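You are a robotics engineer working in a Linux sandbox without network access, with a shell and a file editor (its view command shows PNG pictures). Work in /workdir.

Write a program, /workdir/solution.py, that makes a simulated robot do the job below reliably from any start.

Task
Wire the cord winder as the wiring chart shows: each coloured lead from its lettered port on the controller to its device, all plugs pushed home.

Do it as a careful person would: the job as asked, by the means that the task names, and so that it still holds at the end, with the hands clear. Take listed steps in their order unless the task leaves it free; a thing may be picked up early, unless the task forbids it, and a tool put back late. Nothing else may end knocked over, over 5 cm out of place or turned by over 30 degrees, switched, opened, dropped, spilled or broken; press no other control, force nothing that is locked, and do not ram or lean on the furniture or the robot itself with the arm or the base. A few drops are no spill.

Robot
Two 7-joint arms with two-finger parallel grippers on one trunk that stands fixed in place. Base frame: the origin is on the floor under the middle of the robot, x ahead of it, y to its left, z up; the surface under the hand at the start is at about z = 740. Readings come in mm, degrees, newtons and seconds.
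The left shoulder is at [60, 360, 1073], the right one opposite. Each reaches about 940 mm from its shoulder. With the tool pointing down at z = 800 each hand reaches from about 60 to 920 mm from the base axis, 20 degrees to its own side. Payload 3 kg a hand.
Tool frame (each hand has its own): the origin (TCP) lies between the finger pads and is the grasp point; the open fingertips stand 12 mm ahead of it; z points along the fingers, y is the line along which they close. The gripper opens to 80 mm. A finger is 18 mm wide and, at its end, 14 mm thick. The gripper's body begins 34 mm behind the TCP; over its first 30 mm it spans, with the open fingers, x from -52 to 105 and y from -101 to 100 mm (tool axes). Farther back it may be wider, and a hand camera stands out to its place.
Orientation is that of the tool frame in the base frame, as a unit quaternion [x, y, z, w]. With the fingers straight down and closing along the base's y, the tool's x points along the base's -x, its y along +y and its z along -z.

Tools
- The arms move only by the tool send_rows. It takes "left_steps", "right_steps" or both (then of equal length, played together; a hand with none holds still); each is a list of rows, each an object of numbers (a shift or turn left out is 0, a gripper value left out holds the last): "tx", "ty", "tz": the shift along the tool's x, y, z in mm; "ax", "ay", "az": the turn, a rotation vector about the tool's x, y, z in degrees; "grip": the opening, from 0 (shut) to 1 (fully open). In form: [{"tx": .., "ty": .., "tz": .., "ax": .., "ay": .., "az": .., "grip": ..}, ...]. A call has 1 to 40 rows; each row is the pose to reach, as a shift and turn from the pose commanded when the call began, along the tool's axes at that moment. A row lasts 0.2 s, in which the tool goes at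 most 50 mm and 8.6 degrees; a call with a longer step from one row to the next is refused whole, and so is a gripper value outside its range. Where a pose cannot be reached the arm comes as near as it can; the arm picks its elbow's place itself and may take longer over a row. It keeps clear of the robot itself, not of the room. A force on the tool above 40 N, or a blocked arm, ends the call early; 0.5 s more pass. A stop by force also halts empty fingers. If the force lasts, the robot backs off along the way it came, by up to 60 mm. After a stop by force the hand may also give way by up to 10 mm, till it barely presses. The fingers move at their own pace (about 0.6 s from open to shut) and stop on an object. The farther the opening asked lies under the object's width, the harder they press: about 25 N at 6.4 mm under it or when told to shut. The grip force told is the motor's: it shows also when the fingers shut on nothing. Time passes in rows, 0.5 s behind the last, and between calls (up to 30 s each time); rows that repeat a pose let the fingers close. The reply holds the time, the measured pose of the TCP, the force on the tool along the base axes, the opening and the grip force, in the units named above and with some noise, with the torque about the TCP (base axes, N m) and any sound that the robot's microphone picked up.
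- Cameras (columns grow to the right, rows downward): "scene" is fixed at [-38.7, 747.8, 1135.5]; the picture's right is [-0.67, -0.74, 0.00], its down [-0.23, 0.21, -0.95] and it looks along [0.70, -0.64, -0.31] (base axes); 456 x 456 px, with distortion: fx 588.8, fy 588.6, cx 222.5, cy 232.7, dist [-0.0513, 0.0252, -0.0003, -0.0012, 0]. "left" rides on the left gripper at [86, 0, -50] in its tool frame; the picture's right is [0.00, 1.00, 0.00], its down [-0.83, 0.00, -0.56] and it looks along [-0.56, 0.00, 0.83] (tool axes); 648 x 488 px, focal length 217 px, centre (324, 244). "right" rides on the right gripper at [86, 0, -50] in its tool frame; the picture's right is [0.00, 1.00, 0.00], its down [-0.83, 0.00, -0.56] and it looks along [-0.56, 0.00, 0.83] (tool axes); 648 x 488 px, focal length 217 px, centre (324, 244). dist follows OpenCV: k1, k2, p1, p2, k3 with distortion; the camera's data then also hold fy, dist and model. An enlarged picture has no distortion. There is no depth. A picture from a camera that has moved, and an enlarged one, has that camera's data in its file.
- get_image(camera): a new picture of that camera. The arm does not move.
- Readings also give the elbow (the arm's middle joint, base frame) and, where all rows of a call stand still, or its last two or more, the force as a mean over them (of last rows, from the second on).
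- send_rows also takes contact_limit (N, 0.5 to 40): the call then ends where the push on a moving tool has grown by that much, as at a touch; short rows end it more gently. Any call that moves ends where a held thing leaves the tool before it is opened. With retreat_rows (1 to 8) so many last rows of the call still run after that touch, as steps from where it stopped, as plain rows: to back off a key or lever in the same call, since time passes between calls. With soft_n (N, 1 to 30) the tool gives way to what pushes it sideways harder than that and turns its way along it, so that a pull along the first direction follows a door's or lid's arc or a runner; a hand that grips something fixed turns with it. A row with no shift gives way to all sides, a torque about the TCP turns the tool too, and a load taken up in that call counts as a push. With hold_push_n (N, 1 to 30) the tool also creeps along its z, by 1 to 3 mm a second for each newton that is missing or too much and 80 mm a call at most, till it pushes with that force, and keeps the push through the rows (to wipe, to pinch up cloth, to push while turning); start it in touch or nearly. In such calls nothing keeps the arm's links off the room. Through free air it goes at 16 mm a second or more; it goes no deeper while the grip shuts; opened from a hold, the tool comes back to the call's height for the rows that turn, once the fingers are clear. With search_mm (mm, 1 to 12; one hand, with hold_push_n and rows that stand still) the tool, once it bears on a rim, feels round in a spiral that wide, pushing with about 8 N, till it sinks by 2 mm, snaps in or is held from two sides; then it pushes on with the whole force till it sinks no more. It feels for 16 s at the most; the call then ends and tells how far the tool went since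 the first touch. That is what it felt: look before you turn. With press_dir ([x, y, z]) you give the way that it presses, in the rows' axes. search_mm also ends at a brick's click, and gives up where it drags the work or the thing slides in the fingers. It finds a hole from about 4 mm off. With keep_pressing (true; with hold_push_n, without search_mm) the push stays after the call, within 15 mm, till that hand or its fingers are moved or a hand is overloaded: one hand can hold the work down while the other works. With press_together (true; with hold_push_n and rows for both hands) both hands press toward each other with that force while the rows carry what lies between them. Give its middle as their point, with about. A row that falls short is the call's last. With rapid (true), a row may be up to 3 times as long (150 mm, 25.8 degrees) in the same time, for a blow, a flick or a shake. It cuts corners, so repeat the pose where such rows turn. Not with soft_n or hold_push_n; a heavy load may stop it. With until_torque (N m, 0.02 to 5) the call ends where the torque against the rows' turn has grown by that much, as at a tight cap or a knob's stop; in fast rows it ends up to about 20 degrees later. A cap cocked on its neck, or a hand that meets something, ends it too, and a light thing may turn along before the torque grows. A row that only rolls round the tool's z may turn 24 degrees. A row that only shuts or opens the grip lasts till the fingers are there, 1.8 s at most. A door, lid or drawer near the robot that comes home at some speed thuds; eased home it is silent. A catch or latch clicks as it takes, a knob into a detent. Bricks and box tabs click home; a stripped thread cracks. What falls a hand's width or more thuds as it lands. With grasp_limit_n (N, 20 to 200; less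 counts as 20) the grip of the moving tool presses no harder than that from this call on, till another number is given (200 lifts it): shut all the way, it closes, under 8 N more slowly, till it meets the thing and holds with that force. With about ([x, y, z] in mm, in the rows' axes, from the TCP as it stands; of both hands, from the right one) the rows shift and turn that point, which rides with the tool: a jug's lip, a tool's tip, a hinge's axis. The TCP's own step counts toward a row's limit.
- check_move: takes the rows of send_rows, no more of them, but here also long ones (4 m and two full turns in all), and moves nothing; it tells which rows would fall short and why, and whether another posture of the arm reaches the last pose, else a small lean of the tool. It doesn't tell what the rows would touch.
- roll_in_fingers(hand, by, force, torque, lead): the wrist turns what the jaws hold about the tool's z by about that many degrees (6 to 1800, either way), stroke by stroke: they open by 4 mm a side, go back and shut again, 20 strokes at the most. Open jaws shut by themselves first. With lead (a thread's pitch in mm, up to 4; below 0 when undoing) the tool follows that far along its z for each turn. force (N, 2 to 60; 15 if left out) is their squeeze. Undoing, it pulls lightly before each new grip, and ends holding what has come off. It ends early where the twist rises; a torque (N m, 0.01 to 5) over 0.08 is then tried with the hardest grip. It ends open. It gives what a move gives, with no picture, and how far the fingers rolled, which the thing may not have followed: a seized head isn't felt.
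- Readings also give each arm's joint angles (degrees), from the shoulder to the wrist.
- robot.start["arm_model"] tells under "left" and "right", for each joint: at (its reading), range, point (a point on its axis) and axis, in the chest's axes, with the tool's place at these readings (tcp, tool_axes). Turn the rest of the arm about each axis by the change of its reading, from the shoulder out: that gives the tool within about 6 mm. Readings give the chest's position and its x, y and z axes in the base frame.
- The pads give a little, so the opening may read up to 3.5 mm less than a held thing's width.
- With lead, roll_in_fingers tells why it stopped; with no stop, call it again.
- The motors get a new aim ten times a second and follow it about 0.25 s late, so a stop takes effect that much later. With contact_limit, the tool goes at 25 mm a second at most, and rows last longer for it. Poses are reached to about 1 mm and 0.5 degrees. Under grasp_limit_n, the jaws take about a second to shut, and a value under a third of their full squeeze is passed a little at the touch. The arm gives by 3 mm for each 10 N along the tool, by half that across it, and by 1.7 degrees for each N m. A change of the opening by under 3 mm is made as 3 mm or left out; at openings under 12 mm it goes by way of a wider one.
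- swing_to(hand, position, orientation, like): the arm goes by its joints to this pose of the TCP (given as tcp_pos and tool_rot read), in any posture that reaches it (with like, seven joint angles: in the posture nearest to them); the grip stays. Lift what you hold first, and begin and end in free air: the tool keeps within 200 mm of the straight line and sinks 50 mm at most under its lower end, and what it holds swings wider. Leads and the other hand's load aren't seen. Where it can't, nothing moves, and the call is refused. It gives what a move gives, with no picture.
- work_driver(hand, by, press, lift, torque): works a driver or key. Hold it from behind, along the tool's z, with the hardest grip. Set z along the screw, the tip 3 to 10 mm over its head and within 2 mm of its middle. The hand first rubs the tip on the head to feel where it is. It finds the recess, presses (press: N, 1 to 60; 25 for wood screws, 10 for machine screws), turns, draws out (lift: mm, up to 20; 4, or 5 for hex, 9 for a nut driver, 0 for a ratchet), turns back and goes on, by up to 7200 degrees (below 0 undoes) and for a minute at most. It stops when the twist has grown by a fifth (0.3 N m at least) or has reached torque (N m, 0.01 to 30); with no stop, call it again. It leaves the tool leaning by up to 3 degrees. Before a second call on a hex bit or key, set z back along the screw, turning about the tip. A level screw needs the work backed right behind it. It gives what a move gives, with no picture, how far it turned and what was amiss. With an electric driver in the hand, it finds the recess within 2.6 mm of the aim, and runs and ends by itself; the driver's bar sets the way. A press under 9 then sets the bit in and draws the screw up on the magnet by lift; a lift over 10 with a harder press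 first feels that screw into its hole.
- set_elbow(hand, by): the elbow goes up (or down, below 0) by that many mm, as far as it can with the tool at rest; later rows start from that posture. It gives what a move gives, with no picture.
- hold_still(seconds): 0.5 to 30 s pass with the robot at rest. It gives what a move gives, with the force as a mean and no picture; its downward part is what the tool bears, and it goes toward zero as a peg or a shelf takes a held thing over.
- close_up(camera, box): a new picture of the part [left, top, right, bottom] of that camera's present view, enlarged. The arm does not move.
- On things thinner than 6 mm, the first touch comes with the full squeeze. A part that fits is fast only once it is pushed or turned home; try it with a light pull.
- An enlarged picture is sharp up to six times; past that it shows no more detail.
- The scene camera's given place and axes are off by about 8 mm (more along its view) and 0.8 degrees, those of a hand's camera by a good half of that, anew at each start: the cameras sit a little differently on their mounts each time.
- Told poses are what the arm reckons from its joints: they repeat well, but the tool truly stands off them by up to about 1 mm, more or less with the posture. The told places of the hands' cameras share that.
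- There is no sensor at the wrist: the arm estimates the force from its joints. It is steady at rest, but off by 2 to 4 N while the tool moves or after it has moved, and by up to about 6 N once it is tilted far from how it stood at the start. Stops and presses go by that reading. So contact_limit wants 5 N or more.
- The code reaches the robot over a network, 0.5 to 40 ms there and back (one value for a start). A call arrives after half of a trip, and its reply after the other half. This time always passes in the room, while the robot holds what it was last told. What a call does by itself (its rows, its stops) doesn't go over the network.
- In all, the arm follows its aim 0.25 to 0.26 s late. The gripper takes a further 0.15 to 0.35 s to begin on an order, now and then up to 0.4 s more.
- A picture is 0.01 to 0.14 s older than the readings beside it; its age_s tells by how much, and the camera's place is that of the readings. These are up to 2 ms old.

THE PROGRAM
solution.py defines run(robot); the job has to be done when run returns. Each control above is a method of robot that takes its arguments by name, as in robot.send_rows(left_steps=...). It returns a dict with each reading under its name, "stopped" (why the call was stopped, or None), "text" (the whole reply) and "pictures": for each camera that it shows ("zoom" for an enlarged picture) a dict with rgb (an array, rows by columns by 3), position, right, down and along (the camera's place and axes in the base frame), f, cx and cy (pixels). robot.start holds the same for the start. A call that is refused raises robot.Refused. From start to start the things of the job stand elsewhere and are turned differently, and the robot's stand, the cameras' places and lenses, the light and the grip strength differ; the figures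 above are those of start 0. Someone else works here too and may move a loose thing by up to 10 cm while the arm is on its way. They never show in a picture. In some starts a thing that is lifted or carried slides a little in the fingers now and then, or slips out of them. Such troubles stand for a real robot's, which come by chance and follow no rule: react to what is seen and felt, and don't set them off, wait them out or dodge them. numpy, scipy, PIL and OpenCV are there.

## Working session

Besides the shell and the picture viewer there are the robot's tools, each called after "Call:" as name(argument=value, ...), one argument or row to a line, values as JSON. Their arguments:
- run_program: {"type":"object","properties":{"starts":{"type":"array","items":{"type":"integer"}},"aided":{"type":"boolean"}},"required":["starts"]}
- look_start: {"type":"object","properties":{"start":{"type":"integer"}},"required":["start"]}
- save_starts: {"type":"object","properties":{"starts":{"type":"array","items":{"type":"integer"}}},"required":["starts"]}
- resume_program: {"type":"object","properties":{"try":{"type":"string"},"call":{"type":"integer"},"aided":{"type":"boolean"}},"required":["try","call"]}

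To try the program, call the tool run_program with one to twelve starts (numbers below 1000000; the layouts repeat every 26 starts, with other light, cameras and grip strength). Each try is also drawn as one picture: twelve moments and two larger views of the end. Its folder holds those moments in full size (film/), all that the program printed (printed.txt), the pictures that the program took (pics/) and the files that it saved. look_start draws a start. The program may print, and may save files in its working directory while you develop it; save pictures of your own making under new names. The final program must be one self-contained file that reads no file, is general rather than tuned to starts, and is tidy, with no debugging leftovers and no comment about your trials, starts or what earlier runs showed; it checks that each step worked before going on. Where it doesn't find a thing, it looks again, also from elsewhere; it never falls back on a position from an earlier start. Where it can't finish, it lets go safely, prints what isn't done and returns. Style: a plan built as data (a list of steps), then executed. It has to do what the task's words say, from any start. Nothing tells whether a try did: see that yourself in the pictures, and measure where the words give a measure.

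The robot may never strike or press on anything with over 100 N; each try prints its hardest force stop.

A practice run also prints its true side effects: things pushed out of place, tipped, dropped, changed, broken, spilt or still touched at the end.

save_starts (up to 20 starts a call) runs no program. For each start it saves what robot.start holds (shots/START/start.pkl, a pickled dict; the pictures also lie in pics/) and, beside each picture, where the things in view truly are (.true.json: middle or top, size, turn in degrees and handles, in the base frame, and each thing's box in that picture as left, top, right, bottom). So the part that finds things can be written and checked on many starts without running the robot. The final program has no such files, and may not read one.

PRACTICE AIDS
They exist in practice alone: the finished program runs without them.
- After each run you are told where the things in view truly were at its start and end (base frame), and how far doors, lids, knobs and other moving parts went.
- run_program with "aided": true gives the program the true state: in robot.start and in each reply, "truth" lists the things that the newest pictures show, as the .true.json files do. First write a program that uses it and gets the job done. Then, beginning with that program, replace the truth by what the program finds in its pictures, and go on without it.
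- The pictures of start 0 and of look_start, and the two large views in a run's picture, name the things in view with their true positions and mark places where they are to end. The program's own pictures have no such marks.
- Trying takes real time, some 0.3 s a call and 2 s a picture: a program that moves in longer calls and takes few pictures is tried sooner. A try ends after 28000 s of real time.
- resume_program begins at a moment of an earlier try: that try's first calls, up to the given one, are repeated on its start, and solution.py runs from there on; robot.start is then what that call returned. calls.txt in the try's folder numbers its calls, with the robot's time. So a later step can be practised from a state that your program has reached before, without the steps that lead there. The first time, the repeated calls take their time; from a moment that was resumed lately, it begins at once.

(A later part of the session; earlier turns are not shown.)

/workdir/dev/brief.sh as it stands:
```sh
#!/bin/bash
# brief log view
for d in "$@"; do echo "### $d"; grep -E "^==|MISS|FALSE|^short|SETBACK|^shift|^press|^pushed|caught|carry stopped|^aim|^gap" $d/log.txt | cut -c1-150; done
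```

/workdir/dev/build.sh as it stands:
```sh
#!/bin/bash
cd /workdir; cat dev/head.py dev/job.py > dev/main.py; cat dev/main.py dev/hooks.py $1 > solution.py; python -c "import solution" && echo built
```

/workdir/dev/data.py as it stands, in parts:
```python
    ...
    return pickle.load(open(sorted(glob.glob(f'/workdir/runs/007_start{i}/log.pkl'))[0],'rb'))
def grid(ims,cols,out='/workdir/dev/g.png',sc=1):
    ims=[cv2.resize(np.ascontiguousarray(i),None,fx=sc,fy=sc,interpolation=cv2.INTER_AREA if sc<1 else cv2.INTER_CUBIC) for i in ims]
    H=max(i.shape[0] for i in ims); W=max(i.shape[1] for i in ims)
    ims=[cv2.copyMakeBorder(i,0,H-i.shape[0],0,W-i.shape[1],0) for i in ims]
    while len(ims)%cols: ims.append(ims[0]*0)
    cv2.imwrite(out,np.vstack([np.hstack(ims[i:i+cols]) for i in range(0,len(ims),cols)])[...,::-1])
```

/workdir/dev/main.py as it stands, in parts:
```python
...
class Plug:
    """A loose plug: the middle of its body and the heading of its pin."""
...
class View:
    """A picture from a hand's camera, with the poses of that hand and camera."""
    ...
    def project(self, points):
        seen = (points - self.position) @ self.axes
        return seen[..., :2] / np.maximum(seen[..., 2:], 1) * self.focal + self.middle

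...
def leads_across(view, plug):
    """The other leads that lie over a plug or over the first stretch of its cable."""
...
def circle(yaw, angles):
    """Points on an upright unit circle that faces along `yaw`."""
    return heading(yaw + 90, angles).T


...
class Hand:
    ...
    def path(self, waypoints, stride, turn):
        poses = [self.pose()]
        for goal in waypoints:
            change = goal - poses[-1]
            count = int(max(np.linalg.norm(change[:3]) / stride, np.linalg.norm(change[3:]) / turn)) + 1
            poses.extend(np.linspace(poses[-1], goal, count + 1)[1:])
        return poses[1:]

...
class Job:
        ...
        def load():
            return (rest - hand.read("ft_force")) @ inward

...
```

```bash
cd /workdir && dev/brief.sh runs/023_start43 | head -80; grep -h across runs/023_*/log.txt | sort | uniq -c; ls runs/023_start43
```

```text
### runs/023_start43
== A yellow [ 701.2 -218.5  747.3] -88 0.93 1.4 None of 8 t 53.0 []
shift yellow [ 701.2 -218.5  747.3] -88 to [ 623.6 -218.4  747.3] -88 [90. 15.  0.]
== A yellow [ 622.9 -218.9  747.3] -89 0.93 1.5 right of 8 t 80.4 []
aim A rear [-0.6  0.1 -0.3] pitch 0.0 clarity 0.90 0.42 holes [array([ 0. ,  1. , -0.5])]
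pushed True True
== C red [722.  220.3 747.3] 91 0.99 1.4 None of 7 t 135.4 []
shift red [722.  220.3 747.3] 91 to [618.7 220.5 747.3] 76 [-90.  15.   0.]
== C red [620.9 220.7 747.3] 79 0.99 1.6 left of 7 t 164.0 []
aim C rear [-1.3 -0.2 -0.6] pitch 0.0 clarity 0.89 0.64 holes [array([ 0. ,  0.8, -0.6])]
pushed True True
== B blue [654.  123.8 747.3] 98 0.96 1.2 left of 6 t 222.0 ['yellow']
== lamp yellow [674.6 326.3 747.3] 101 0.95 1.7 left of 6 t 222.0 ['white']
== sensor white [669.1 218.1 747.3] 91 0.92 0.7 left of 6 t 222.0 ['blue']
shift blue [654.1 124.3 747.3] 98 to [612.5 124.4 747.3] 83 [-90.  15.   0.]
== sensor white [668.9 218.2 747.3] 90 0.85 0.8 left of 6 t 251.0 ['blue']
shift blue [611.8 124.1 747.3] 85 to [594.5 164.2 747.3] 85 [-90.  15.   0.]
== sensor white [669.  218.8 747.3] 90 0.76 0.6 left of 7 t 277.1 []
aim sensor rear [-1.6 -0.2 -0.8] pitch 0.5 clarity 0.78 0.51 holes [array([ 0. ,  0.5, -0.8])]
pushed False False
press False gap -3.7
== lamp yellow [761.7 151.1 747.3] 141 0.99 0.7 None of 5 t 360.3 []
SETBACK connect B the yellow plug cannot be reached where it lies
== B blue [598.2 164.4 747.3] 87 0.98 1.6 left of 5 t 360.3 ['yellow']
== lamp yellow [761.3 151.  747.3] 142 0.99 0.8 None of 5 t 360.3 []
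SETBACK connect B the yellow plug cannot be reached where it lies
== B blue [598.2 164.4 747.3] 87 0.98 1.6 left of 5 t 360.3 []
aim B rear [-1.1 -0.2 -0.2] pitch -0.5 clarity 0.85 0.46 holes [array([ 0. ,  0.8, -0.5])]
pushed True True
== D white [ 657.1 -330.3  747.3] -89 0.93 0.6 right of 4 t 424.2 []
shift white [ 657.1 -330.3  747.3] -89 to [ 617.4 -330.2  747.3] -89 [90. 15.  0.]
== D white [ 618.3 -331.2  747.3] -90 0.93 1.0 right of 6 t 449.8 []
aim D rear [ 0.3  0.  -0.2] pitch -0.25 clarity 0.84 0.46 holes [array([ 0. ,  0.8, -0.4])]
pushed True True
== lamp yellow [761.5 151.2 747.3] 141 0.98 0.8 None of 3 t 509.0 []
SETBACK connect lamp the yellow plug cannot be reached where it lies
== lamp yellow [761.4 151.1 747.3] 141 0.98 0.7 None of 4 t 509.0 []
SETBACK connect lamp the yellow plug cannot be reached where it lies
== lamp yellow [761.4 151.1 747.3] 141 0.98 0.7 None of 4 t 509.0 []
SETBACK connect lamp the yellow plug cannot be reached where it lies
== lamp yellow [761.4 151.1 747.3] 141 0.98 0.7 None of 4 t 509.0 []
SETBACK connect lamp the yellow plug cannot be reached where it lies
== counter blue [ 677.5 -378.7  747.3] -85 0.99 1.7 right of 4 t 509.0 ['red']
== motor red [ 726.3 -315.4  747.3] -91 0.98 1.4 None of 3 t 509.0 ['blue']
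shift blue [ 677.5 -378.7  747.3] -85 to [ 635.3 -378.6  747.3] -85 [90. 15.  0.]
== motor red [ 726.7 -315.3  747.3] -88 0.99 1.4 None of 4 t 543.5 ['blue']
shift blue [ 636.7 -378.8  747.3] -86 to [ 593.3 -378.7  747.3] -86 [90. 15.  0.]
== motor red [ 726.9 -315.1  747.3] -90 0.99 1.5 None of 3 t 569.6 []
shift red [ 726.9 -315.1  747.3] -90 to [ 665.4 -315.   747.3] -75 [90. 15.  0.]
== motor red [ 667.8 -315.6  747.3] -80 0.99 1.5 right of 5 t 596.5 []
aim motor rear [-0.3  0.2 -0.8] pitch 0.75 clarity 0.88 0.41 holes [array([ 0. ,  1. , -0.6])]
pushed True True
== counter blue [ 593.8 -378.7  747.3] -86 0.99 1.7 right of 2 t 641.4 []
aim counter rear [-0.9  0.2 -0.7] pitch 0.5 clarity 0.87 0.34 holes [array([ 0. ,  1.1, -0.5])]
pushed True True
== lamp yellow [761.6 151.1 747.3] 141 0.98 0.7 None of 2 t 692.3 []
SETBACK connect lamp the yellow plug cannot be reached where it lies
== lamp yellow [761.4 150.9 747.3] 141 0.98 0.8 None of 2 t 692.3 []
SETBACK connect lamp the yellow plug cannot be reached where it lies
== lamp yellow [761.5 150.8 747.3] 142 0.98 0.8 None of 2 t 692.3 []
SETBACK connect lamp the yellow plug cannot be reached where it lies
== lamp yellow [761.4 150.8 747.3] 141 0.98 0.8 None of 2 t 692.3 []
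SETBACK connect lamp the yellow plug cannot be reached where it lies
gap yellow -0.5 1.48
gap red -1.0 1.52
gap blue -0.5 1.44
gap white -1.5 1.38
gap white 1.5 1.45
== lamp yellow [761.4 150.8 747.3] 141 0.98 0.8 None of 1 t 692.3 []
SETBACK inspect lamp the yellow plug cannot be reached where it lies
== lamp yellow [761.4 150.8 747.3] 141 0.98 0.8 None of 1 t 692.3 []
SETBACK inspect lamp the yellow plug cannot be reached where it lies
== lamp yellow [761.5 150.8 747.3] 142 0.98 0.7 None of 2 t 692.3 []
SETBACK inspect lamp the yellow plug cannot be reached where it lies
== lamp yellow [761.4 150.8 747.3] 141 0.98 0.8 None of 2 t 692.3 []
SETBACK inspect lamp the yellow plug cannot be reached where it lies
gap blue -2.0 1.5
gap red -2.0 1.56
      3    across blue ['red']
      3    across blue ['yellow']
      2    across white ['yellow']
     14    across yellow ['white']
aim05_A.jpg
aim05_A.pkl
aim10_C.jpg
aim10_C.pkl
aim21_sensor.jpg
aim21_sensor.pkl
aim30_B.jpg
aim30_B.pkl
aim35_D.jpg
aim35_D.pkl
aim54_motor.jpg
aim54_motor.pkl
aim57_counter.jpg
aim57_counter.pkl
calls.txt
film
film.png
log.txt
map02_A.jpg
map04_A.jpg
map07_C.jpg
map09_C.jpg
map12_B.jpg
map14_lamp.jpg
map16_sensor.jpg
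map18_sensor.jpg
map20_sensor.jpg
map23_lamp.jpg
map25_B.jpg
map27_lamp.jpg
map29_B.jpg
map32_D.jpg
map34_D.jpg
map37_lamp.jpg
map39_lamp.jpg
map41_lamp.jpg
map43_lamp.jpg
map45_counter.jpg
map47_motor.jpg
map49_motor.jpg
map51_motor.jpg
map53_motor.jpg
map56_counter.jpg
map59_lamp.jpg
map61_lamp.jpg
map63_lamp.jpg
map65_lamp.jpg
map67_lamp.jpg
map69_lamp.jpg
map71_lamp.jpg
map73_lamp.jpg
over01.pkl
over03.pkl
over06.pkl
over08.pkl
over11.pkl
over13.pkl
over15.pkl
over17.pkl
over19.pkl
over22.pkl
over24.pkl
over26.pkl
over28.pkl
over31.pkl
over33.pkl
over36.pkl
over38.pkl
over40.pkl
over42.pkl
over44.pkl
over46.pkl
over48.pkl
over50.pkl
over52.pkl
over55.pkl
over58.pkl
over60.pkl
over62.pkl
over64.pkl
over66.pkl
over68.pkl
over70.pkl
over72.pkl
pics
printed.txt
solution.py
```

View /workdir/runs/023_start43/film.png

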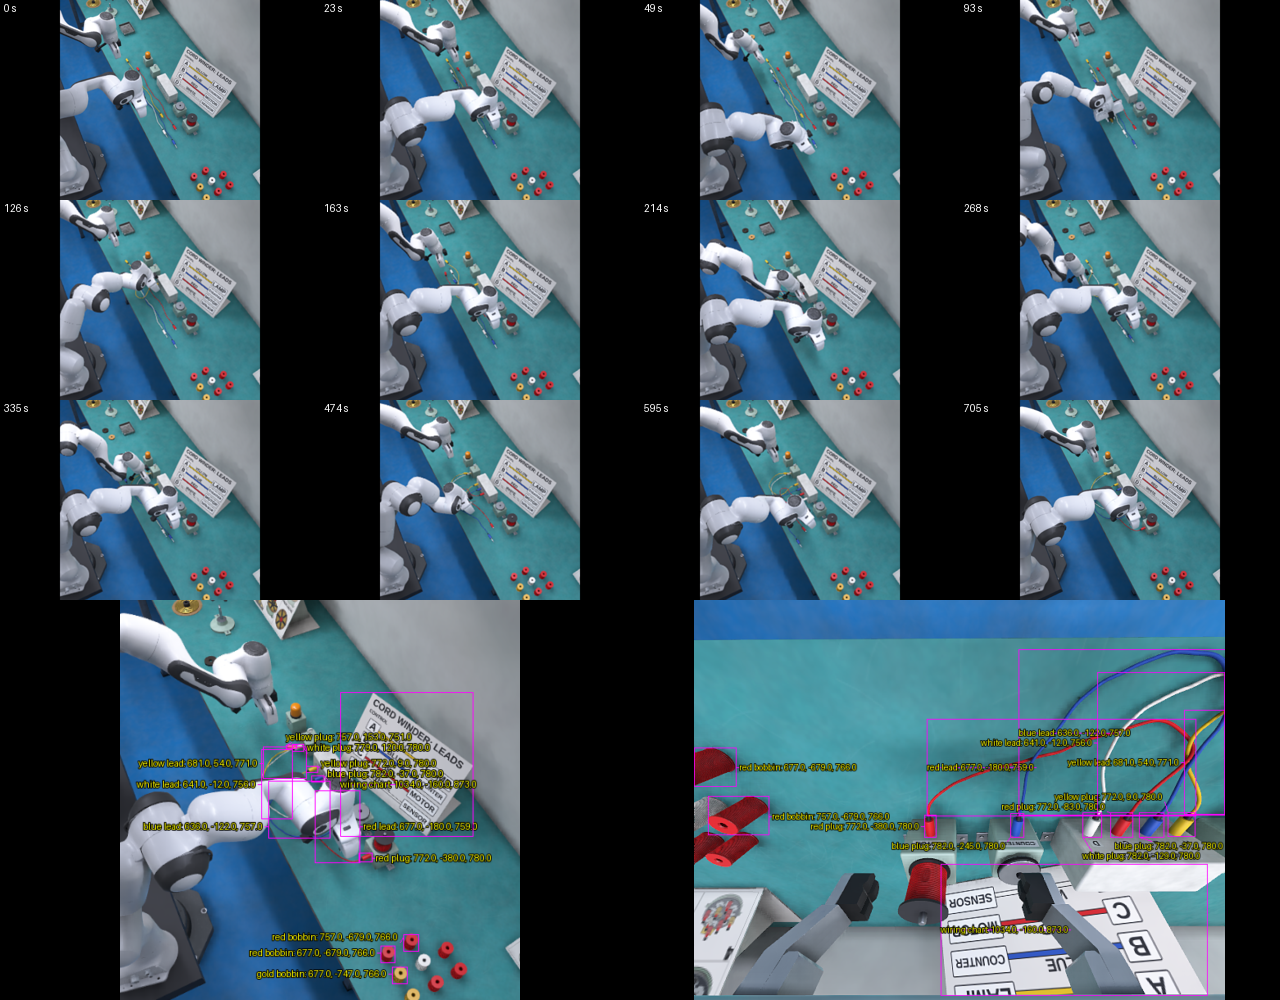

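```bash
cd /workdir && cat runs/023_start43/log.txt | sed -n 1,200p | grep -v "drive" | sed -n 14,75p | cut -c1-200; cat dev/pv.py; cat dev/grid.py
```

```text
== C red [722.  220.3 747.3] 91 0.99 1.4 None of 7 t 135.4 []
shift red [722.  220.3 747.3] 91 to [618.7 220.5 747.3] 76 [-90.  15.   0.]
down left red seen [722.1 220.7 747.3] 91 0.99 1.7 crowded True touched False [ 0.1 -0.2 -0.4  0.1 -0.1]
pinch width 29.1
== C red [620.9 220.7 747.3] 79 0.99 1.6 left of 7 t 164.0 []
   cables beside 0.000 at ends 0.000
down left red seen [620.4 221.5 747.3] 79 0.76 1.3 crowded False touched False [ 0.3  0.5 -0.1  0.2  0. ]
grasp width 13.8 43.9
aim C rear [-1.3 -0.2 -0.6] pitch 0.0 clarity 0.89 0.64 holes [array([ 0. ,  0.8, -0.6])]
enter depth 3.2 [-6.8 -0.   0.1  0.   0.1] [-0.6  0.6  0.2] the force on the tool changed by as much
pushed True True
   across blue ['yellow']
== B blue [654.  123.8 747.3] 98 0.96 1.2 left of 6 t 222.0 ['yellow']
== lamp yellow [674.6 326.3 747.3] 101 0.95 1.7 left of 6 t 222.0 ['white']
== sensor white [669.1 218.1 747.3] 91 0.92 0.7 left of 6 t 222.0 ['blue']
shift blue [654.1 124.3 747.3] 98 to [612.5 124.4 747.3] 83 [-90.  15.   0.]
down left blue seen [653.2 124.6 747.3] 98 0.99 1.7 crowded True touched False [-0.4 -0.1  0.5  0.3 -0.3]
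pinch width 29.1
   across white ['yellow']
== sensor white [668.9 218.2 747.3] 90 0.85 0.8 left of 6 t 251.0 ['blue']
shift blue [611.8 124.1 747.3] 85 to [594.5 164.2 747.3] 85 [-90.  15.   0.]
down left blue seen [611.  124.5 747.3] 85 0.99 1.7 crowded True touched False [-0.1 -0.4  0.3 -0.1  0.2]
pinch width 29.1
   across white ['yellow']
== sensor white [669.  218.8 747.3] 90 0.76 0.6 left of 7 t 277.1 []
   cables beside 0.103 at ends 0.114
down left white seen [668.6 220.3 747.3] 91 0.53 1.0 crowded True touched False [ 0.2  0.   0.5 -0.   0. ]
grasp width 13.5 44.2
aim sensor rear [-1.6 -0.2 -0.8] pitch 0.5 clarity 0.78 0.51 holes [array([ 0. ,  0.5, -0.8])]
enter depth 4.1 [-25.9   0.3  -0.2  -0.1  -0.2] [ 0.4  0.5 -0.3] 
pushed False False
press False gap -3.7
   across yellow ['white']
== lamp yellow [761.7 151.1 747.3] 141 0.99 0.7 None of 5 t 360.3 []
SETBACK connect B the yellow plug cannot be reached where it lies
   across blue ['yellow']
== B blue [598.2 164.4 747.3] 87 0.98 1.6 left of 5 t 360.3 ['yellow']
   across yellow ['white']
== lamp yellow [761.3 151.  747.3] 142 0.99 0.8 None of 5 t 360.3 []
SETBACK connect B the yellow plug cannot be reached where it lies
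   across blue ['yellow']
== B blue [598.2 164.4 747.3] 87 0.98 1.6 left of 5 t 360.3 []
   cables beside 0.000 at ends 0.071
down left blue seen [597.5 165.6 747.3] 87 0.76 1.3 crowded False touched False [-0.3  0.4  0.8  0.2  0.2]
grasp width 13.8 44.0
aim B rear [-1.1 -0.2 -0.2] pitch -0.5 clarity 0.85 0.46 holes [array([ 0. ,  0.8, -0.5])]
enter depth 4.8 [-25.2   0.1  -0.1  -0.   -0. ] [ 0.   0.6 -1.4] 
pushed True True
== D white [ 657.1 -330.3  747.3] -89 0.93 0.6 right of 4 t 424.2 []
   cables beside 0.086 at ends 0.000
shift white [ 657.1 -330.3  747.3] -89 to [ 617.4 -330.2  747.3] -89 [90. 15.  0.]
down right white seen [ 656.4 -329.7  747.3] -90 0.95 1.0 crowded True touched False [ 0.1 -0.5  0.3  0.2 -0.1]
pinch width 29.1
== D white [ 618.3 -331.2  747.3] -90 0.93 1.0 right of 6 t 449.8 []
   cables beside 0.000 at ends 0.000
down right white seen [ 617.9 -331.5  747.3] -90 0.66 0.5 crowded False touched False [ 0.   1.   0.4  0.2 -0. ]
grasp width 13.8 44.1
aim D rear [ 0.3  0.  -0.2] pitch -0.25 clarity 0.84 0.46 holes [array([ 0. ,  0.8, -0.4])]
enter depth 4.2 [-25.8   0.6  -0.5  -0.    0.2] [ 0.2 -1.4 -0.3] 
pushed True True
   across yellow ['white']
== lamp yellow [761.5 151.2 747.3] 141 0.98 0.8 None of 3 t 509.0 []
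import sys,json,glob,re; sys.path.insert(0,'/workdir/dev')
import numpy as np, cv2
from main import *
import main
main.log=lambda *a:None
np.set_printoptions(precision=2,suppress=True,linewidth=160)
def pview(png):
    j=json.load(open(png[:-4]+'.json')); v=View.__new__(View)
    v.rgb=cv2.imread(png)[...,::-1].astype(np.float32); v.focal=j['f']; v.middle=np.array([j['cx'],j['cy']])-0.5
    v.position=np.array(j['position']); v.axes=np.array([j['right'],j['down'],j['along']]).T
    return v
def machine(d):
    m=re.search(r'origin=array\(\[(.*?)\]\), yaw=np.float64\((.*?)\)',open(d+'/log.txt').read())
    return Machine(np.array([float(x) for x in m.group(1).split(',')]),float(m.group(2)))
import sys,cv2,numpy as np
# usage: grid.py out cols [-r] [-s scale] files...
a=sys.argv[1:]; out=a.pop(0); cols=int(a.pop(0)); rot=False; sc=1
while a[0].startswith('-'):
    o=a.pop(0)
    if o=='-r': rot=True
    if o=='-s': sc=float(a.pop(0))
ims=[]
for f in a:
    im=cv2.imread(f)
    if rot and 'scene' not in f: im=im[::-1,::-1].copy()
    im=cv2.resize(im,None,fx=sc,fy=sc,interpolation=cv2.INTER_AREA if sc<1 else cv2.INTER_CUBIC)
    cv2.putText(im,f.split('/')[-1][:-4],(4,16),0,0.55,(0,255,255),1)
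    ims.append(im)
H=max(i.shape[0] for i in ims); W=max(i.shape[1] for i in ims)
ims=[cv2.copyMakeBorder(i,0,H-i.shape[0],0,W-i.shape[1],0) for i in ims]
while len(ims)%cols: ims.append(ims[0]*0)
cv2.imwrite(out,np.vstack([np.hstack(ims[i:i+cols]) for i in range(0,len(ims),cols)]))
```

```bash
cd /workdir && cat > dev/overs.py <<'E'
import sys,pickle; sys.path.insert(0,'/workdir/dev')
from pv import *
ims=[]
for f in sys.argv[1:]:
    d=pickle.load(open(f,'rb')); v=View.__new__(View); v.__dict__.update(d); im=v.rgb.copy(); v.rgb=v.rgb.astype(np.float32)
    p=Plug(*d['plug']); leads=leads_across(v,p)
    for u in v.project(leads_across.line)[::3]: cv2.circle(im,tuple(int(x) for x in u),2,(255,0,255),-1)
    im=cv2.resize(im[::-1,::-1,::-1],(432,325),interpolation=cv2.INTER_AREA)
    cv2.putText(im,f.split('/')[-2][4:]+' '+f[-6:-4]+' '+p.lead+str(leads),(4,16),0,0.5,(0,255,255),1); ims.append(im)
while len(ims)%3: ims.append(ims[0]*0)
cv2.imwrite('dev/g.png',np.vstack([np.hstack(ims[i:i+3]) for i in range(0,len(ims),3)]))
E
python dev/overs.py runs/023_start43/over{11,13,15,17,19,22,24,44,46}.pkl
```

```text
(no output)
```

View /workdir/dev/g.png

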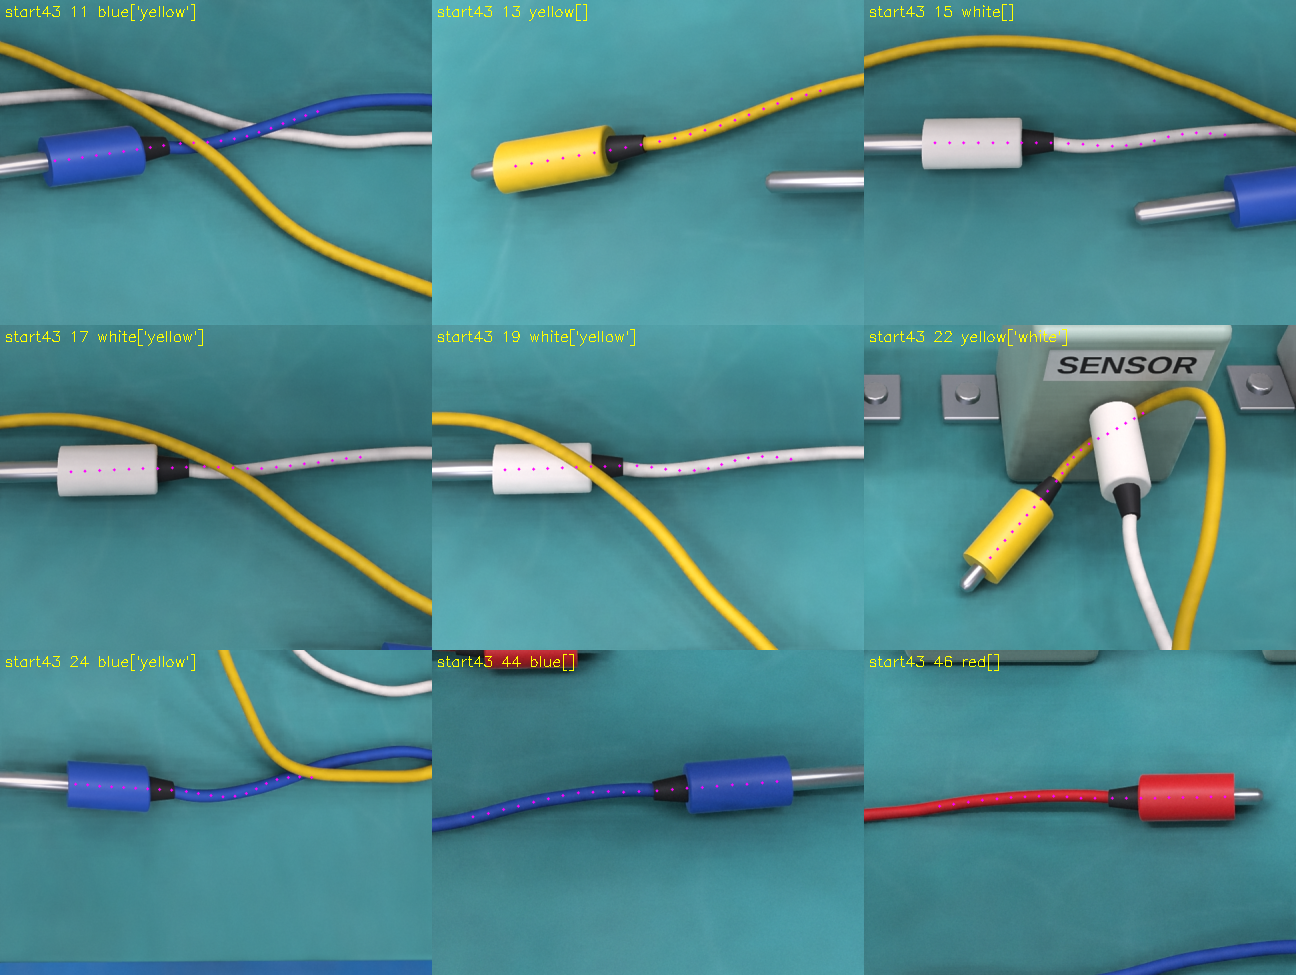

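```bash
cd /workdir && for s in 25 51 77; do python - <<E
import glob,pickle
for f in sorted(glob.glob('runs/023_start$s/over*.pkl')):
    d=pickle.load(open(f,'rb'))
    if d['leads']: print(f,d['plug'][0],d['leads'])
E
done; dev/brief.sh runs/023_start77 | grep -vE "^gap|^pushed True True"; ls runs/023_start77/aim*jpg; ls runs/023_start43/pics | wc -l
```

```text
runs/023_start25/over31.pkl blue ['red']
runs/023_start51/over33.pkl blue ['red']
runs/023_start77/over33.pkl blue ['red']
### runs/023_start77
== A yellow [ 603.9 -209.2  747.6] -92 0.91 1.2 None of 8 t 54.4 ['red']
== C red [684.5  73.2 747.6] 89 0.91 1.3 None of 8 t 54.4 []
shift red [684.5  73.2 747.6] 89 to [571.8  73.1 747.6] 74 [-80.  33.   3.]
== C red [579.6  80.9 747.6] 104 0.92 1.3 None of 8 t 86.2 []
shift red [579.6  80.9 747.6] 104 to [535.8  70.9 747.6] 89 [-90.  15.   0.]
== C red [533.9  76.7 747.6] 105 0.91 1.5 right of 8 t 113.6 []
aim C rear [-0.7 -0.  -0.6] pitch -0.25 clarity 0.79 0.56 holes [array([ 0. , -0.2, -0.6])]
== A yellow [ 602.8 -208.6  747.6] -93 0.9 1.2 None of 7 t 168.6 []
shift yellow [ 602.8 -208.6  747.6] -93 to [ 559.9 -208.6  747.6] -78 [90. 15.  0.]
== A yellow [ 561.1 -208.3  747.6] -78 0.93 1.3 right of 8 t 196.0 []
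aim A rear [ 1.9  0.1 -1.5] pitch 1.25 clarity 0.83 0.64 holes [array([ 0. , -0.1, -0.4])]
== B blue [569.1 228.9 747.6] 130 0.99 1.5 left of 6 t 252.6 []
aim B rear [-0.6  0.  -0.7] pitch -2.75 clarity 0.73 0.18 holes []
pushed False False
press True gap 1.6
== D white [ 627.5 -410.5  747.6] -86 0.92 0.8 None of 6 t 339.8 []
shift white [ 627.5 -410.5  747.6] -86 to [ 566.  -410.5  747.6] -86 [90. 15.  0.]
== D white [ 566.4 -410.6  747.6] -84 0.91 0.9 right of 6 t 367.1 []
aim D rear [ 1.3 -0.1 -1.4] pitch 1.75 clarity 0.84 0.73 holes [array([ 0. , -0.3, -0.3])]
pushed False False
press True gap 1.5
== sensor white [596.7 132.2 747.6] 97 0.91 0.9 None of 6 t 453.5 []
shift white [596.7 132.2 747.6] 97 to [553.8 132.2 747.6] 82 [-90.  15.   0.]
== sensor white [547.7 135.2 747.6] 83 0.92 0.8 left of 5 t 480.5 []
aim sensor rear [-1.   0.  -0.5] pitch 0.25 clarity 0.86 0.65 holes [array([ 0. , -0.1, -0.5])]
== lamp yellow [639.2 317.7 747.6] 92 0.96 1.7 None of 4 t 531.2 []
shift yellow [639.2 317.7 747.6] 92 to [566.7 317.6 747.6] 77 [-90.  15.   0.]
== lamp yellow [565.  322.5 747.6] 105 0.97 1.7 left of 5 t 560.4 []
aim lamp rear [-0.4 -0.1 -0.7] pitch 0.25 clarity 0.88 0.54 holes [array([-0. ,  0. , -0.5])]
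== counter blue [ 642.5 -299.1  747.6] -92 0.97 1.5 None of 3 t 610.0 ['red']
== motor red [ 653.6 -457.2  747.6] -84 0.95 1.7 None of 3 t 610.0 []
shift red [ 653.6 -457.2  747.6] -84 to [ 566.  -467.2  747.6] -84 [90. 15.  0.]
== motor red [ 567.9 -467.   747.6] -85 0.94 1.7 right of 3 t 641.2 []
aim motor rear [-0.6  0.1 -0.5] pitch 0.25 clarity 0.89 0.63 holes [array([ 0. , -0. , -0.5])]
== counter blue [ 638.9 -302.3  747.6] -75 0.99 1.6 None of 1 t 687.3 []
shift blue [ 638.9 -302.3  747.6] -75 to [ 506.9 -292.3  747.6] -75 [90.  5.  0.]
== counter blue [ 503.7 -296.   747.6] -80 0.97 1.3 right of 3 t 717.2 []
aim counter rear [-0.5  0.  -0.9] pitch 0.5 clarity 0.88 0.46 holes [array([ 0. , -0.2, -1.1])]
aim counter rear [-0.9 -0.  -0.7] pitch 0.75 clarity 0.88 0.47 holes [array([ 0. , -0.4, -0.8])]
aim counter rear [-0.6  0.  -1. ] pitch 1.0 clarity 0.88 0.47 holes [array([ 0. , -0.3, -0.8])]
SETBACK connect counter the blue plug sits badly in the fingers
== counter blue [ 573.9 -248.7  747.6] 1 0.96 1.6 right of 1 t 787.4 []
aim counter rear [-0.8 -0.   0.7] pitch -1.75 clarity 0.88 0.43 holes [array([ 0. , -0.4, -0.7])]
pushed False False
press True gap 2.0
runs/023_start77/aim09_C.jpg
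runs/023_start77/aim14_A.jpg
runs/023_start77/aim17_B.jpg
runs/023_start77/aim22_D.jpg
runs/023_start77/aim27_sensor.jpg
runs/023_start77/aim32_lamp.jpg
runs/023_start77/aim39_motor.jpg
runs/023_start77/aim44_counter.jpg
runs/023_start77/aim45_counter.jpg
runs/023_start77/aim46_counter.jpg
runs/023_start77/aim49_counter.jpg
282
```

```bash
cd /workdir && sed -n 1,400p runs/023_start43/calls.txt | awk 'NR>185 && NR<250' | cut -c1-100 | grep -E "close_up|get_image"; ls runs/023_start43/pics | grep png | sed -n 30,60p | tr '\n' ' '
```

```text
127_zoom.png 135_zoom.png 156_left.png 157_right.png 159_zoom.png 160_left.png 161_right.png 164_zoom.png 165_left.png 166_right.png 168_zoom.png 173_zoom.png 183_left.png 184_right.png 186_zoom.png 192_zoom.png 202_left.png 203_right.png 205_zoom.png 209_zoom.png 217_zoom.png 288_left.png 289_right.png 290_zoom.png 291_left.png 292_right.png 294_zoom.png 295_left.png 296_right.png 297_zoom.png 298_left.png 
```

```bash
cd /workdir && python dev/overs.py runs/023_start25/over31.pkl runs/023_start51/over33.pkl runs/023_start77/over33.pkl && cp dev/g.png dev/g1.png && python dev/grid.py dev/g2.png 3 -s 0.6667 runs/023_start43/aim21_sensor.jpg runs/023_start77/aim17_B.jpg runs/023_start77/aim44_counter.jpg runs/023_start77/aim46_counter.jpg runs/023_start77/aim49_counter.jpg runs/023_start77/aim22_D.jpg && python -c "
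import cv2,numpy as np
a=cv2.imread('dev/g1.png');b=cv2.imread('dev/g2.png');w=min(a.shape[1],b.shape[1]);cv2.imwrite('dev/g.png',np.vstack([a[:,:w],b[:,:w]]))"; grep -A3 "aim counter" runs/023_start77/log.txt | cut -c1-170
```

```text
aim counter rear [-0.5  0.  -0.9] pitch 0.5 clarity 0.88 0.46 holes [array([ 0. , -0.2, -1.1])]
enter depth -0.5 [-30.5  -0.9  -0.5   0.1   0. ] [-0.8  1.4  0.2] 
aim counter rear [-0.9 -0.  -0.7] pitch 0.75 clarity 0.88 0.47 holes [array([ 0. , -0.4, -0.8])]
enter depth -1.3 [-31.3  -2.   -0.6   0.2   0.3] [-0.4  1.4 -1.2] 
aim counter rear [-0.6  0.  -1. ] pitch 1.0 clarity 0.88 0.47 holes [array([ 0. , -0.3, -0.8])]
enter depth -3.6 [-33.6  -1.7  -0.7   0.1   0.3] [-0.6 -0.8 -0.2] 
SETBACK connect counter the blue plug sits badly in the fingers
== counter blue [ 573.9 -248.7  747.6] 1 0.96 1.6 right of 1 t 787.4 []
--
aim counter rear [-0.8 -0.   0.7] pitch -1.75 clarity 0.88 0.43 holes [array([ 0. , -0.4, -0.7])]
enter depth 4.0 [-26.   -0.3  -0.3   0.2   0.1] [-1.1  0.1  0.4] 
   drive 1.1 [-22.7  -0.2  -0.2] [-1.1  0.   0.2] False 
   drive 1.2 [-20.7  -0.    0.2] [-1.2  0.9 -1.6] False 
```

View /workdir/dev/g.png

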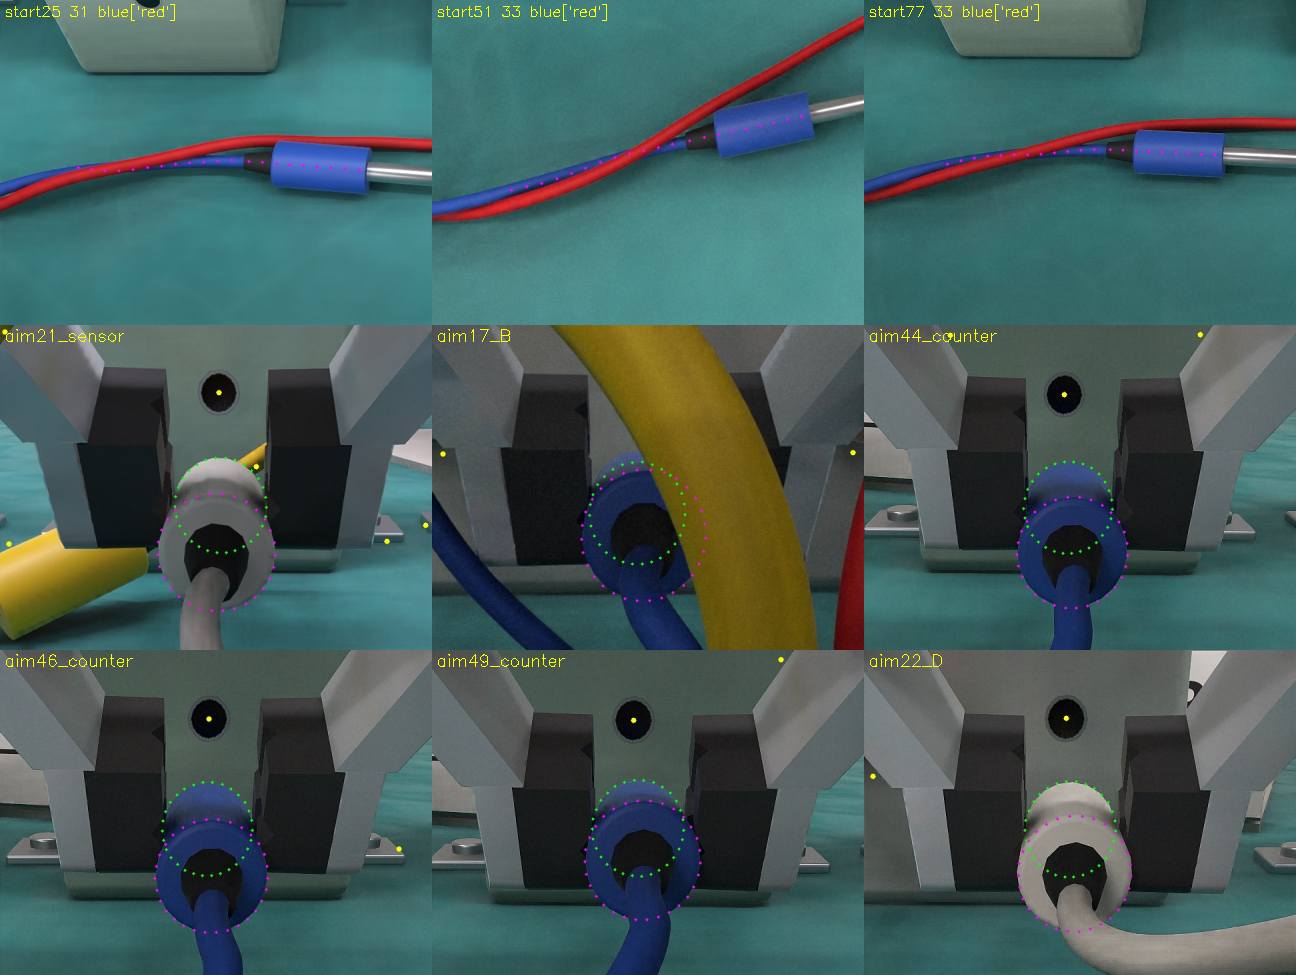

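```bash
cd /workdir && ls runs/023_start77/pics | grep zoom.png | tail -22 | tr '\n' ' '; echo; awk '$1>=440 && $1<=475' runs/023_start77/calls.txt | cut -c1-220; grep -n "unreach\|short" runs/023_start77/log.txt | tail -5 | cut -c1-250
```

```text
464_zoom.png 477_zoom.png 480_zoom.png 488_zoom.png 507_zoom.png 512_zoom.png 525_zoom.png 528_zoom.png 535_zoom.png 542_zoom.png 548_zoom.png 562_zoom.png 565_zoom.png 572_zoom.png 629_zoom.png 630_zoom.png 631_zoom.png 632_zoom.png 633_zoom.png 634_zoom.png 635_zoom.png 636_zoom.png 
440 667.5 s close_up
441 669.4 s send_rows
442 670.8 s send_rows
443 671.6 s send_rows
444 672.3 s send_rows
445 673.1 s send_rows
446 673.8 s send_rows
447 674.6 s send_rows
448 675.3 s send_rows
449 676.1 s send_rows
450 676.8 s send_rows
451 677.5 s send_rows
452 678.3 s send_rows
453 679.4 s send_rows
454 681.4 s send_rows
455 685.7 s send_rows
456 687.3 s send_rows
457 687.3 s get_image
458 687.4 s get_image
459 688.8 s close_up
460 689.1 s check_move
461 689.4 s check_move
462 691.2 s send_rows
463 692.5 s send_rows
464 692.6 s close_up
465 694.4 s send_rows
466 696.3 s send_rows
467 697.7 s send_rows
468 706.6 s send_rows
469 708.0 s send_rows
470 709.1 s send_rows
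471 715.7 s send_rows
472 717.2 s send_rows
473 717.3 s get_image
474 717.3 s get_image
475 719.0 s check_move
```

```bash
cd /workdir && awk '$1>=480 && $1<=516' runs/023_start77/calls.txt | cut -c1-220 | tr '\n' ';'; ls runs/023_start77/pics | grep -v png | sed -n '1,5p'; cat runs/023_start77/pics/488_zoom.json | head -c 900
```

```text
480 726.3 s send_rows;481 728.2 s send_rows;482 729.2 s send_rows;483 735.7 s send_rows;484 740.8 s send_rows;485 741.7 s send_rows;486 741.8 s close_up;487 743.7 s send_rows;488 744.8 s send_rows;489 748.3 s send_rows;490 752.3 s send_rows;491 753.2 s send_rows;492 753.3 s close_up;493 755.2 s send_rows;494 756.4 s send_rows;495 759.8 s send_rows;496 764.0 s send_rows;497 764.9 s send_rows;498 765.0 s close_up;499 766.9 s send_rows;500 767.9 s send_rows;501 770.8 s send_rows;502 773.7 s send_rows;503 777.4 s send_rows;504 778.4 s send_rows;505 780.3 s send_rows;506 785.9 s send_rows;507 787.4 s send_rows;508 787.5 s get_image;509 787.5 s get_image;510 789.2 s check_move;511 789.2 s close_up;512 791.3 s send_rows;513 792.6 s send_rows;514 792.7 s close_up;515 794.5 s send_rows;516 796.4 s send_rows;000_left.json
000_right.json
000_scene.json
002_left.json
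004_right.json
{"position": [539.4, -380.4, 783.2], "right": [0.0022, 1.0, -0.0019], "down": [0.5132, 0.0006, 0.8583], "along": [0.8583, -0.0028, -0.5132], "f": 1073.9, "cx": 371.0, "cy": -191.3, "age_s": 0.053}
```

```bash
cd /workdir && cat > dev/p2.py <<'E'


def run(robot):
    print(robot.start["text"])
    print(robot.start["arm_model"]["right"] if "arm_model" in robot.start else "")
E
dev/build.sh dev/p2.py
```

```text
built
```

Call:
resume_program(
  try="runs/023_start77",
  call=500,
)

```text
start 77: the program ran to its end; ended at 768 s after 0 calls; force stops 0; side effects: blue lead b is still touched; picture: runs/024_start77/film.png
truly, at the start (base frame, mm): red lead middle [650.0, -191.0, 746.0]; red plug middle [684.0, 74.0, 747.0], turned 0.0 degrees; red plug middle [666.0, -461.0, 747.0], turned -180.0 degrees; blue lead middle [651.0, -27.0, 744.0]; blue plug middle [562.0, 237.0, 747.0], turned 39.0 degrees; blue plug middle [630.0, -306.0, 748.0], turned 159.0 degrees; yellow lead middle [630.0, 66.0, 744.0]; yellow plug middle [658.0, 343.0, 747.0], turned 175.0 degrees; yellow plug middle [603.0, -209.0, 747.0], turned 0.0 degrees; white lead middle [617.0, -133.0, 743.0]; white plug middle [602.0, 154.0, 747.0], turned 10.0 degrees; white plug middle [626.0, -420.0, 747.0], turned -177.0 degrees
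truly, at the end (base frame, mm): red lead middle [564.0, -220.0, 758.0]; red plug middle [672.0, -83.0, 780.0], turned 90.0 degrees; red plug middle [672.0, -380.0, 780.0], turned -90.0 degrees; blue lead middle [595.0, -92.0, 758.0]; blue plug middle [682.0, -37.0, 780.0], turned -90.0 degrees; blue plug middle [649.0, -247.0, 779.0], turned 90.0 degrees; yellow lead middle [578.0, 85.0, 761.0]; yellow plug middle [672.0, 240.0, 780.0], turned -90.0 degrees; yellow plug middle [672.0, 9.0, 780.0], turned -91.0 degrees; white lead middle [568.0, -57.0, 762.0]; white plug middle [682.0, 120.0, 780.0], turned -90.0 degrees; white plug middle [682.0, -129.0, 780.0], turned 121.0 degrees; wiring chart middle [936.0, -25.0, 873.0], turned -107.0 degrees
time: 767.9
left_tcp_pos: [576.1, 199.5, 941.1]
left_tool_rot: [0.0, 1.0, -0.001, -0.001]
left_ft_force: [-0.8, -1.0, 1.6]
left_ft_torque: [0.0, -0.2, 0.02]
left_width: 79.9
left_grip_force: 0.1
left_joint angles: [12.8, 8.9, 4.5, 128.1, -0.9, 43.1, 17.9]
left_elbow: [186.2, 324.9, 1372.1]
right_tcp_pos: [633.2, -247.2, 790.9]
right_tool_rot: [-0.003, 0.978, -0.003, 0.211]
right_ft_force: [-2.0, -0.4, -0.5]
right_ft_torque: [0.09, -0.01, -0.09]
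right_width: 13.2
right_grip_force: 40.0
right_joint angles: [-157.1, -33.9, 163.2, 129.4, -36.7, -7.7, 48.0]
right_elbow: [292.0, -287.9, 1290.9]
right hand out of reach, approached as far as the arm can: row 2 (row 2: joint 3 at its end (1 is at the shoulder); short by 4.0 mm and 1.0 degrees)
right joints allow a turn about the tool's z of: [80.0, -280.0]
chest position: [0.0, -0.0, 1073.1]
chest axes: [[1.0, 0.0, 0.0], [0.0, 1.0, 0.0], [0.0, 0.0, 1.0]]
{'at': [5.74, -7.0, 3.24, 122.84, 0.43, 64.15, 8.78], 'range': [[-164.0, 164.0], [-99.0, 99.0], [-164.0, 164.0], [6.0, 174.0], [-164.0, 164.0], [-33.0, 179.0], [-209.0, 119.0]], 'point': [[60.0, -360.0, 0.0], [60.0, -360.0, 0.0], [21.7, -363.8, 313.6], [102.6, -351.0, 323.7], [479.6, -292.3, 230.5], [479.6, -292.3, 230.5], [566.5, -278.9, 123.5]], 'axis': [[0.0, 0.0, 1.0], [-0.0999, 0.995, 0.0], [-0.1213, -0.0122, 0.9925], [-0.1555, 0.9878, -0.0069], [0.8895, 0.137, -0.436], [-0.1523, 0.9883, -0.0001], [0.0, 0.0, -1.0]], 'slides': [False, False, False, False, False, False, False], 'tcp': [566.5, -278.9, 23.5], 'tool_axes': [[-1.0, 0.0004, 0.0], [0.0004, 1.0, 0.0], [0.0, 0.0, -1.0]]}
```

```bash
cd /workdir && cat > dev/p2.py <<'E'


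def run(robot):
    print(robot.start["text"])
    r = robot.swing_to(hand="right", position=list(robot.start["right_tcp_pos"]), orientation=list(robot.start["right_tool_rot"]), like=[0, 0, 0, 125, 0, 50, 0])
    print(r["text"])
    r = robot.swing_to(hand="left", position=list(robot.start["left_tcp_pos"]), orientation=list(robot.start["left_tool_rot"]), like=[0, 0, 0, 125, 0, 50, 0])
    print(r["text"])
E
dev/build.sh dev/p2.py; grep -B12 -A3 "press False gap -3.7" runs/023_start43/log.txt | cut -c1-120
```

```text
built
   drive 34.2 [-2.7  0.3 -0. ] [-34.2  -0.5  -7. ] False 
   drive 34.6 [-2.6  0.2 -0. ] [-34.6   2.7  -8. ] False 
   drive 33.9 [-2.6  0.2  0.1] [-33.9   2.2  -9.7] False 
   drive 34.1 [-2.6  0.2  0.1] [-34.1   2.4  -9.5] False 
   drive 34.1 [-2.6  0.3  0.1] [-34.1   2.5  -9.7] False 
   drive 30.4 [-2.7  0.3  0.1] [-30.4   0.8 -12.4] False 
   drive 33.3 [-2.6  0.3  0.2] [-33.3   1.8 -11.3] False 
   drive 34.7 [-2.6  0.2  0.2] [-34.7   3.9 -12.3] False 
   drive 33.7 [-2.6  0.2  0.2] [-33.7   3.6 -14. ] False 
   drive 34.2 [-2.6  0.2  0.2] [-34.2   3.9 -12.7] False 
   drive 25.0 [-2.7  0.1  0.8] [-25.    3.4 -13.5] False 
   drive 2.3 [ 3.7 -1.  13.1] [-2.3 -0.2  1.2] False 
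press False gap -3.7
   across yellow ['white']
== lamp yellow [761.7 151.1 747.3] 141 0.99 0.7 None of 5 t 360.3 []
SETBACK connect B the yellow plug cannot be reached where it lies
```

Call:
resume_program(
  try="runs/023_start77",
  call=507,
)

```text
start 77: the program ran to its end; ended at 793 s after 2 calls; force stops 0; side effects: none; picture: runs/025_start77/film.png
truly, at the start (base frame, mm): red lead middle [650.0, -191.0, 746.0]; red plug middle [684.0, 74.0, 747.0], turned 0.0 degrees; red plug middle [666.0, -461.0, 747.0], turned -180.0 degrees; blue lead middle [651.0, -27.0, 744.0]; blue plug middle [562.0, 237.0, 747.0], turned 39.0 degrees; blue plug middle [630.0, -306.0, 748.0], turned 159.0 degrees; yellow lead middle [630.0, 66.0, 744.0]; yellow plug middle [658.0, 343.0, 747.0], turned 175.0 degrees; yellow plug middle [603.0, -209.0, 747.0], turned 0.0 degrees; white lead middle [617.0, -133.0, 743.0]; white plug middle [602.0, 154.0, 747.0], turned 10.0 degrees; white plug middle [626.0, -420.0, 747.0], turned -177.0 degrees
truly, at the end (base frame, mm): red lead middle [564.0, -219.0, 756.0]; red plug middle [672.0, -83.0, 780.0], turned 90.0 degrees; red plug middle [672.0, -380.0, 780.0], turned -90.0 degrees; blue lead middle [580.0, -88.0, 753.0]; blue plug middle [682.0, -37.0, 780.0], turned -90.0 degrees; blue plug middle [582.0, -249.0, 748.0], turned -7.0 degrees; yellow lead middle [578.0, 85.0, 761.0]; yellow plug middle [672.0, 240.0, 780.0], turned -90.0 degrees; yellow plug middle [672.0, 9.0, 780.0], turned -91.0 degrees; white lead middle [568.0, -57.0, 762.0]; white plug middle [682.0, 120.0, 780.0], turned -90.0 degrees; white plug middle [682.0, -129.0, 780.0], turned 126.0 degrees; red bobbin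 middle [577.0, -679.0, 766.0], turned -90.0 degrees; red bobbin middle [657.0, -679.0, 766.0], turned -90.0 degrees; wiring chart middle [936.0, -25.0, 873.0], turned -107.0 degrees; gold bobbin middle [577.0, -747.0, 766.0], turned -90.0 degrees
time: 787.4
left_tcp_pos: [576.1, 199.5, 941.1]
left_tool_rot: [0.0, 1.0, -0.001, -0.001]
left_ft_force: [0.5, -1.9, 0.7]
left_ft_torque: [0.15, 0.08, -0.08]
left_width: 79.9
left_grip_force: 0.1
left_joint angles: [12.8, 8.9, 4.5, 128.1, -0.9, 43.1, 17.9]
left_elbow: [186.2, 324.9, 1372.1]
right_tcp_pos: [576.3, -340.4, 940.5]
right_tool_rot: [-0.004, 1.0, 0.002, 0.003]
right_ft_force: [-4.0, -0.1, 0.3]
right_ft_torque: [0.17, -0.22, 0.04]
right_width: 79.9
right_grip_force: 0.0
right_joint angles: [-130.2, -7.9, 132.4, 133.1, 9.0, 41.6, -4.6]
right_elbow: [170.0, -323.9, 1377.9]
right joints allow a turn about the tool's z of: [150.0, -210.0]
chest position: [-0.1, -0.0, 1073.1]
chest axes: [[1.0, 0.0, 0.0001], [0.0, 1.0, 0.0], [-0.0001, 0.0, 1.0]]
time: 792.0
left_tcp_pos: [576.1, 199.4, 941.1]
left_tool_rot: [0.0, 1.0, -0.001, -0.001]
left_ft_force: [0.9, -2.5, 0.6]
left_ft_torque: [0.3, 0.05, -0.02]
left_width: 79.9
left_grip_force: 0.2
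left_joint angles: [12.8, 8.9, 4.5, 128.1, -0.9, 43.1, 17.9]
left_elbow: [186.2, 324.9, 1372.1]
right_tcp_pos: [576.1, -340.7, 940.0]
right_tool_rot: [-0.004, 1.0, 0.004, 0.004]
right_ft_force: [-0.8, -0.8, 0.3]
right_ft_torque: [0.26, 0.13, -0.01]
right_width: 79.9
right_grip_force: 0.1
right_joint angles: [2.8, 5.2, -0.7, 133.4, 0.8, 40.8, 1.0]
right_elbow: [170.9, -355.9, 1380.1]
chest position: [0.0, -0.0, 1073.1]
chest axes: [[1.0, 0.0, 0.0], [0.0, 1.0, 0.0], [0.0, 0.0, 1.0]]
time: 792.9
left_tcp_pos: [576.1, 199.4, 941.1]
left_tool_rot: [0.0, 1.0, -0.001, -0.001]
left_ft_force: [1.0, -2.5, 0.6]
left_ft_torque: [0.29, 0.05, -0.02]
left_width: 79.9
left_grip_force: 0.1
left_joint angles: [12.8, 8.9, 4.5, 128.1, -0.9, 43.1, 17.9]
left_elbow: [186.2, 324.9, 1372.1]
right_tcp_pos: [576.2, -340.6, 940.2]
right_tool_rot: [-0.004, 1.0, 0.004, 0.004]
right_ft_force: [-0.8, -0.7, 0.4]
right_ft_torque: [0.25, 0.14, -0.01]
right_width: 79.9
right_grip_force: 0.1
right_joint angles: [2.8, 5.2, -0.7, 133.4, 0.8, 40.8, 1.0]
right_elbow: [170.9, -355.9, 1380.1]
chest position: [0.0, -0.0, 1073.1]
chest axes: [[1.0, 0.0, 0.0], [0.0, 1.0, 0.0], [0.0, 0.0, 1.0]]
```

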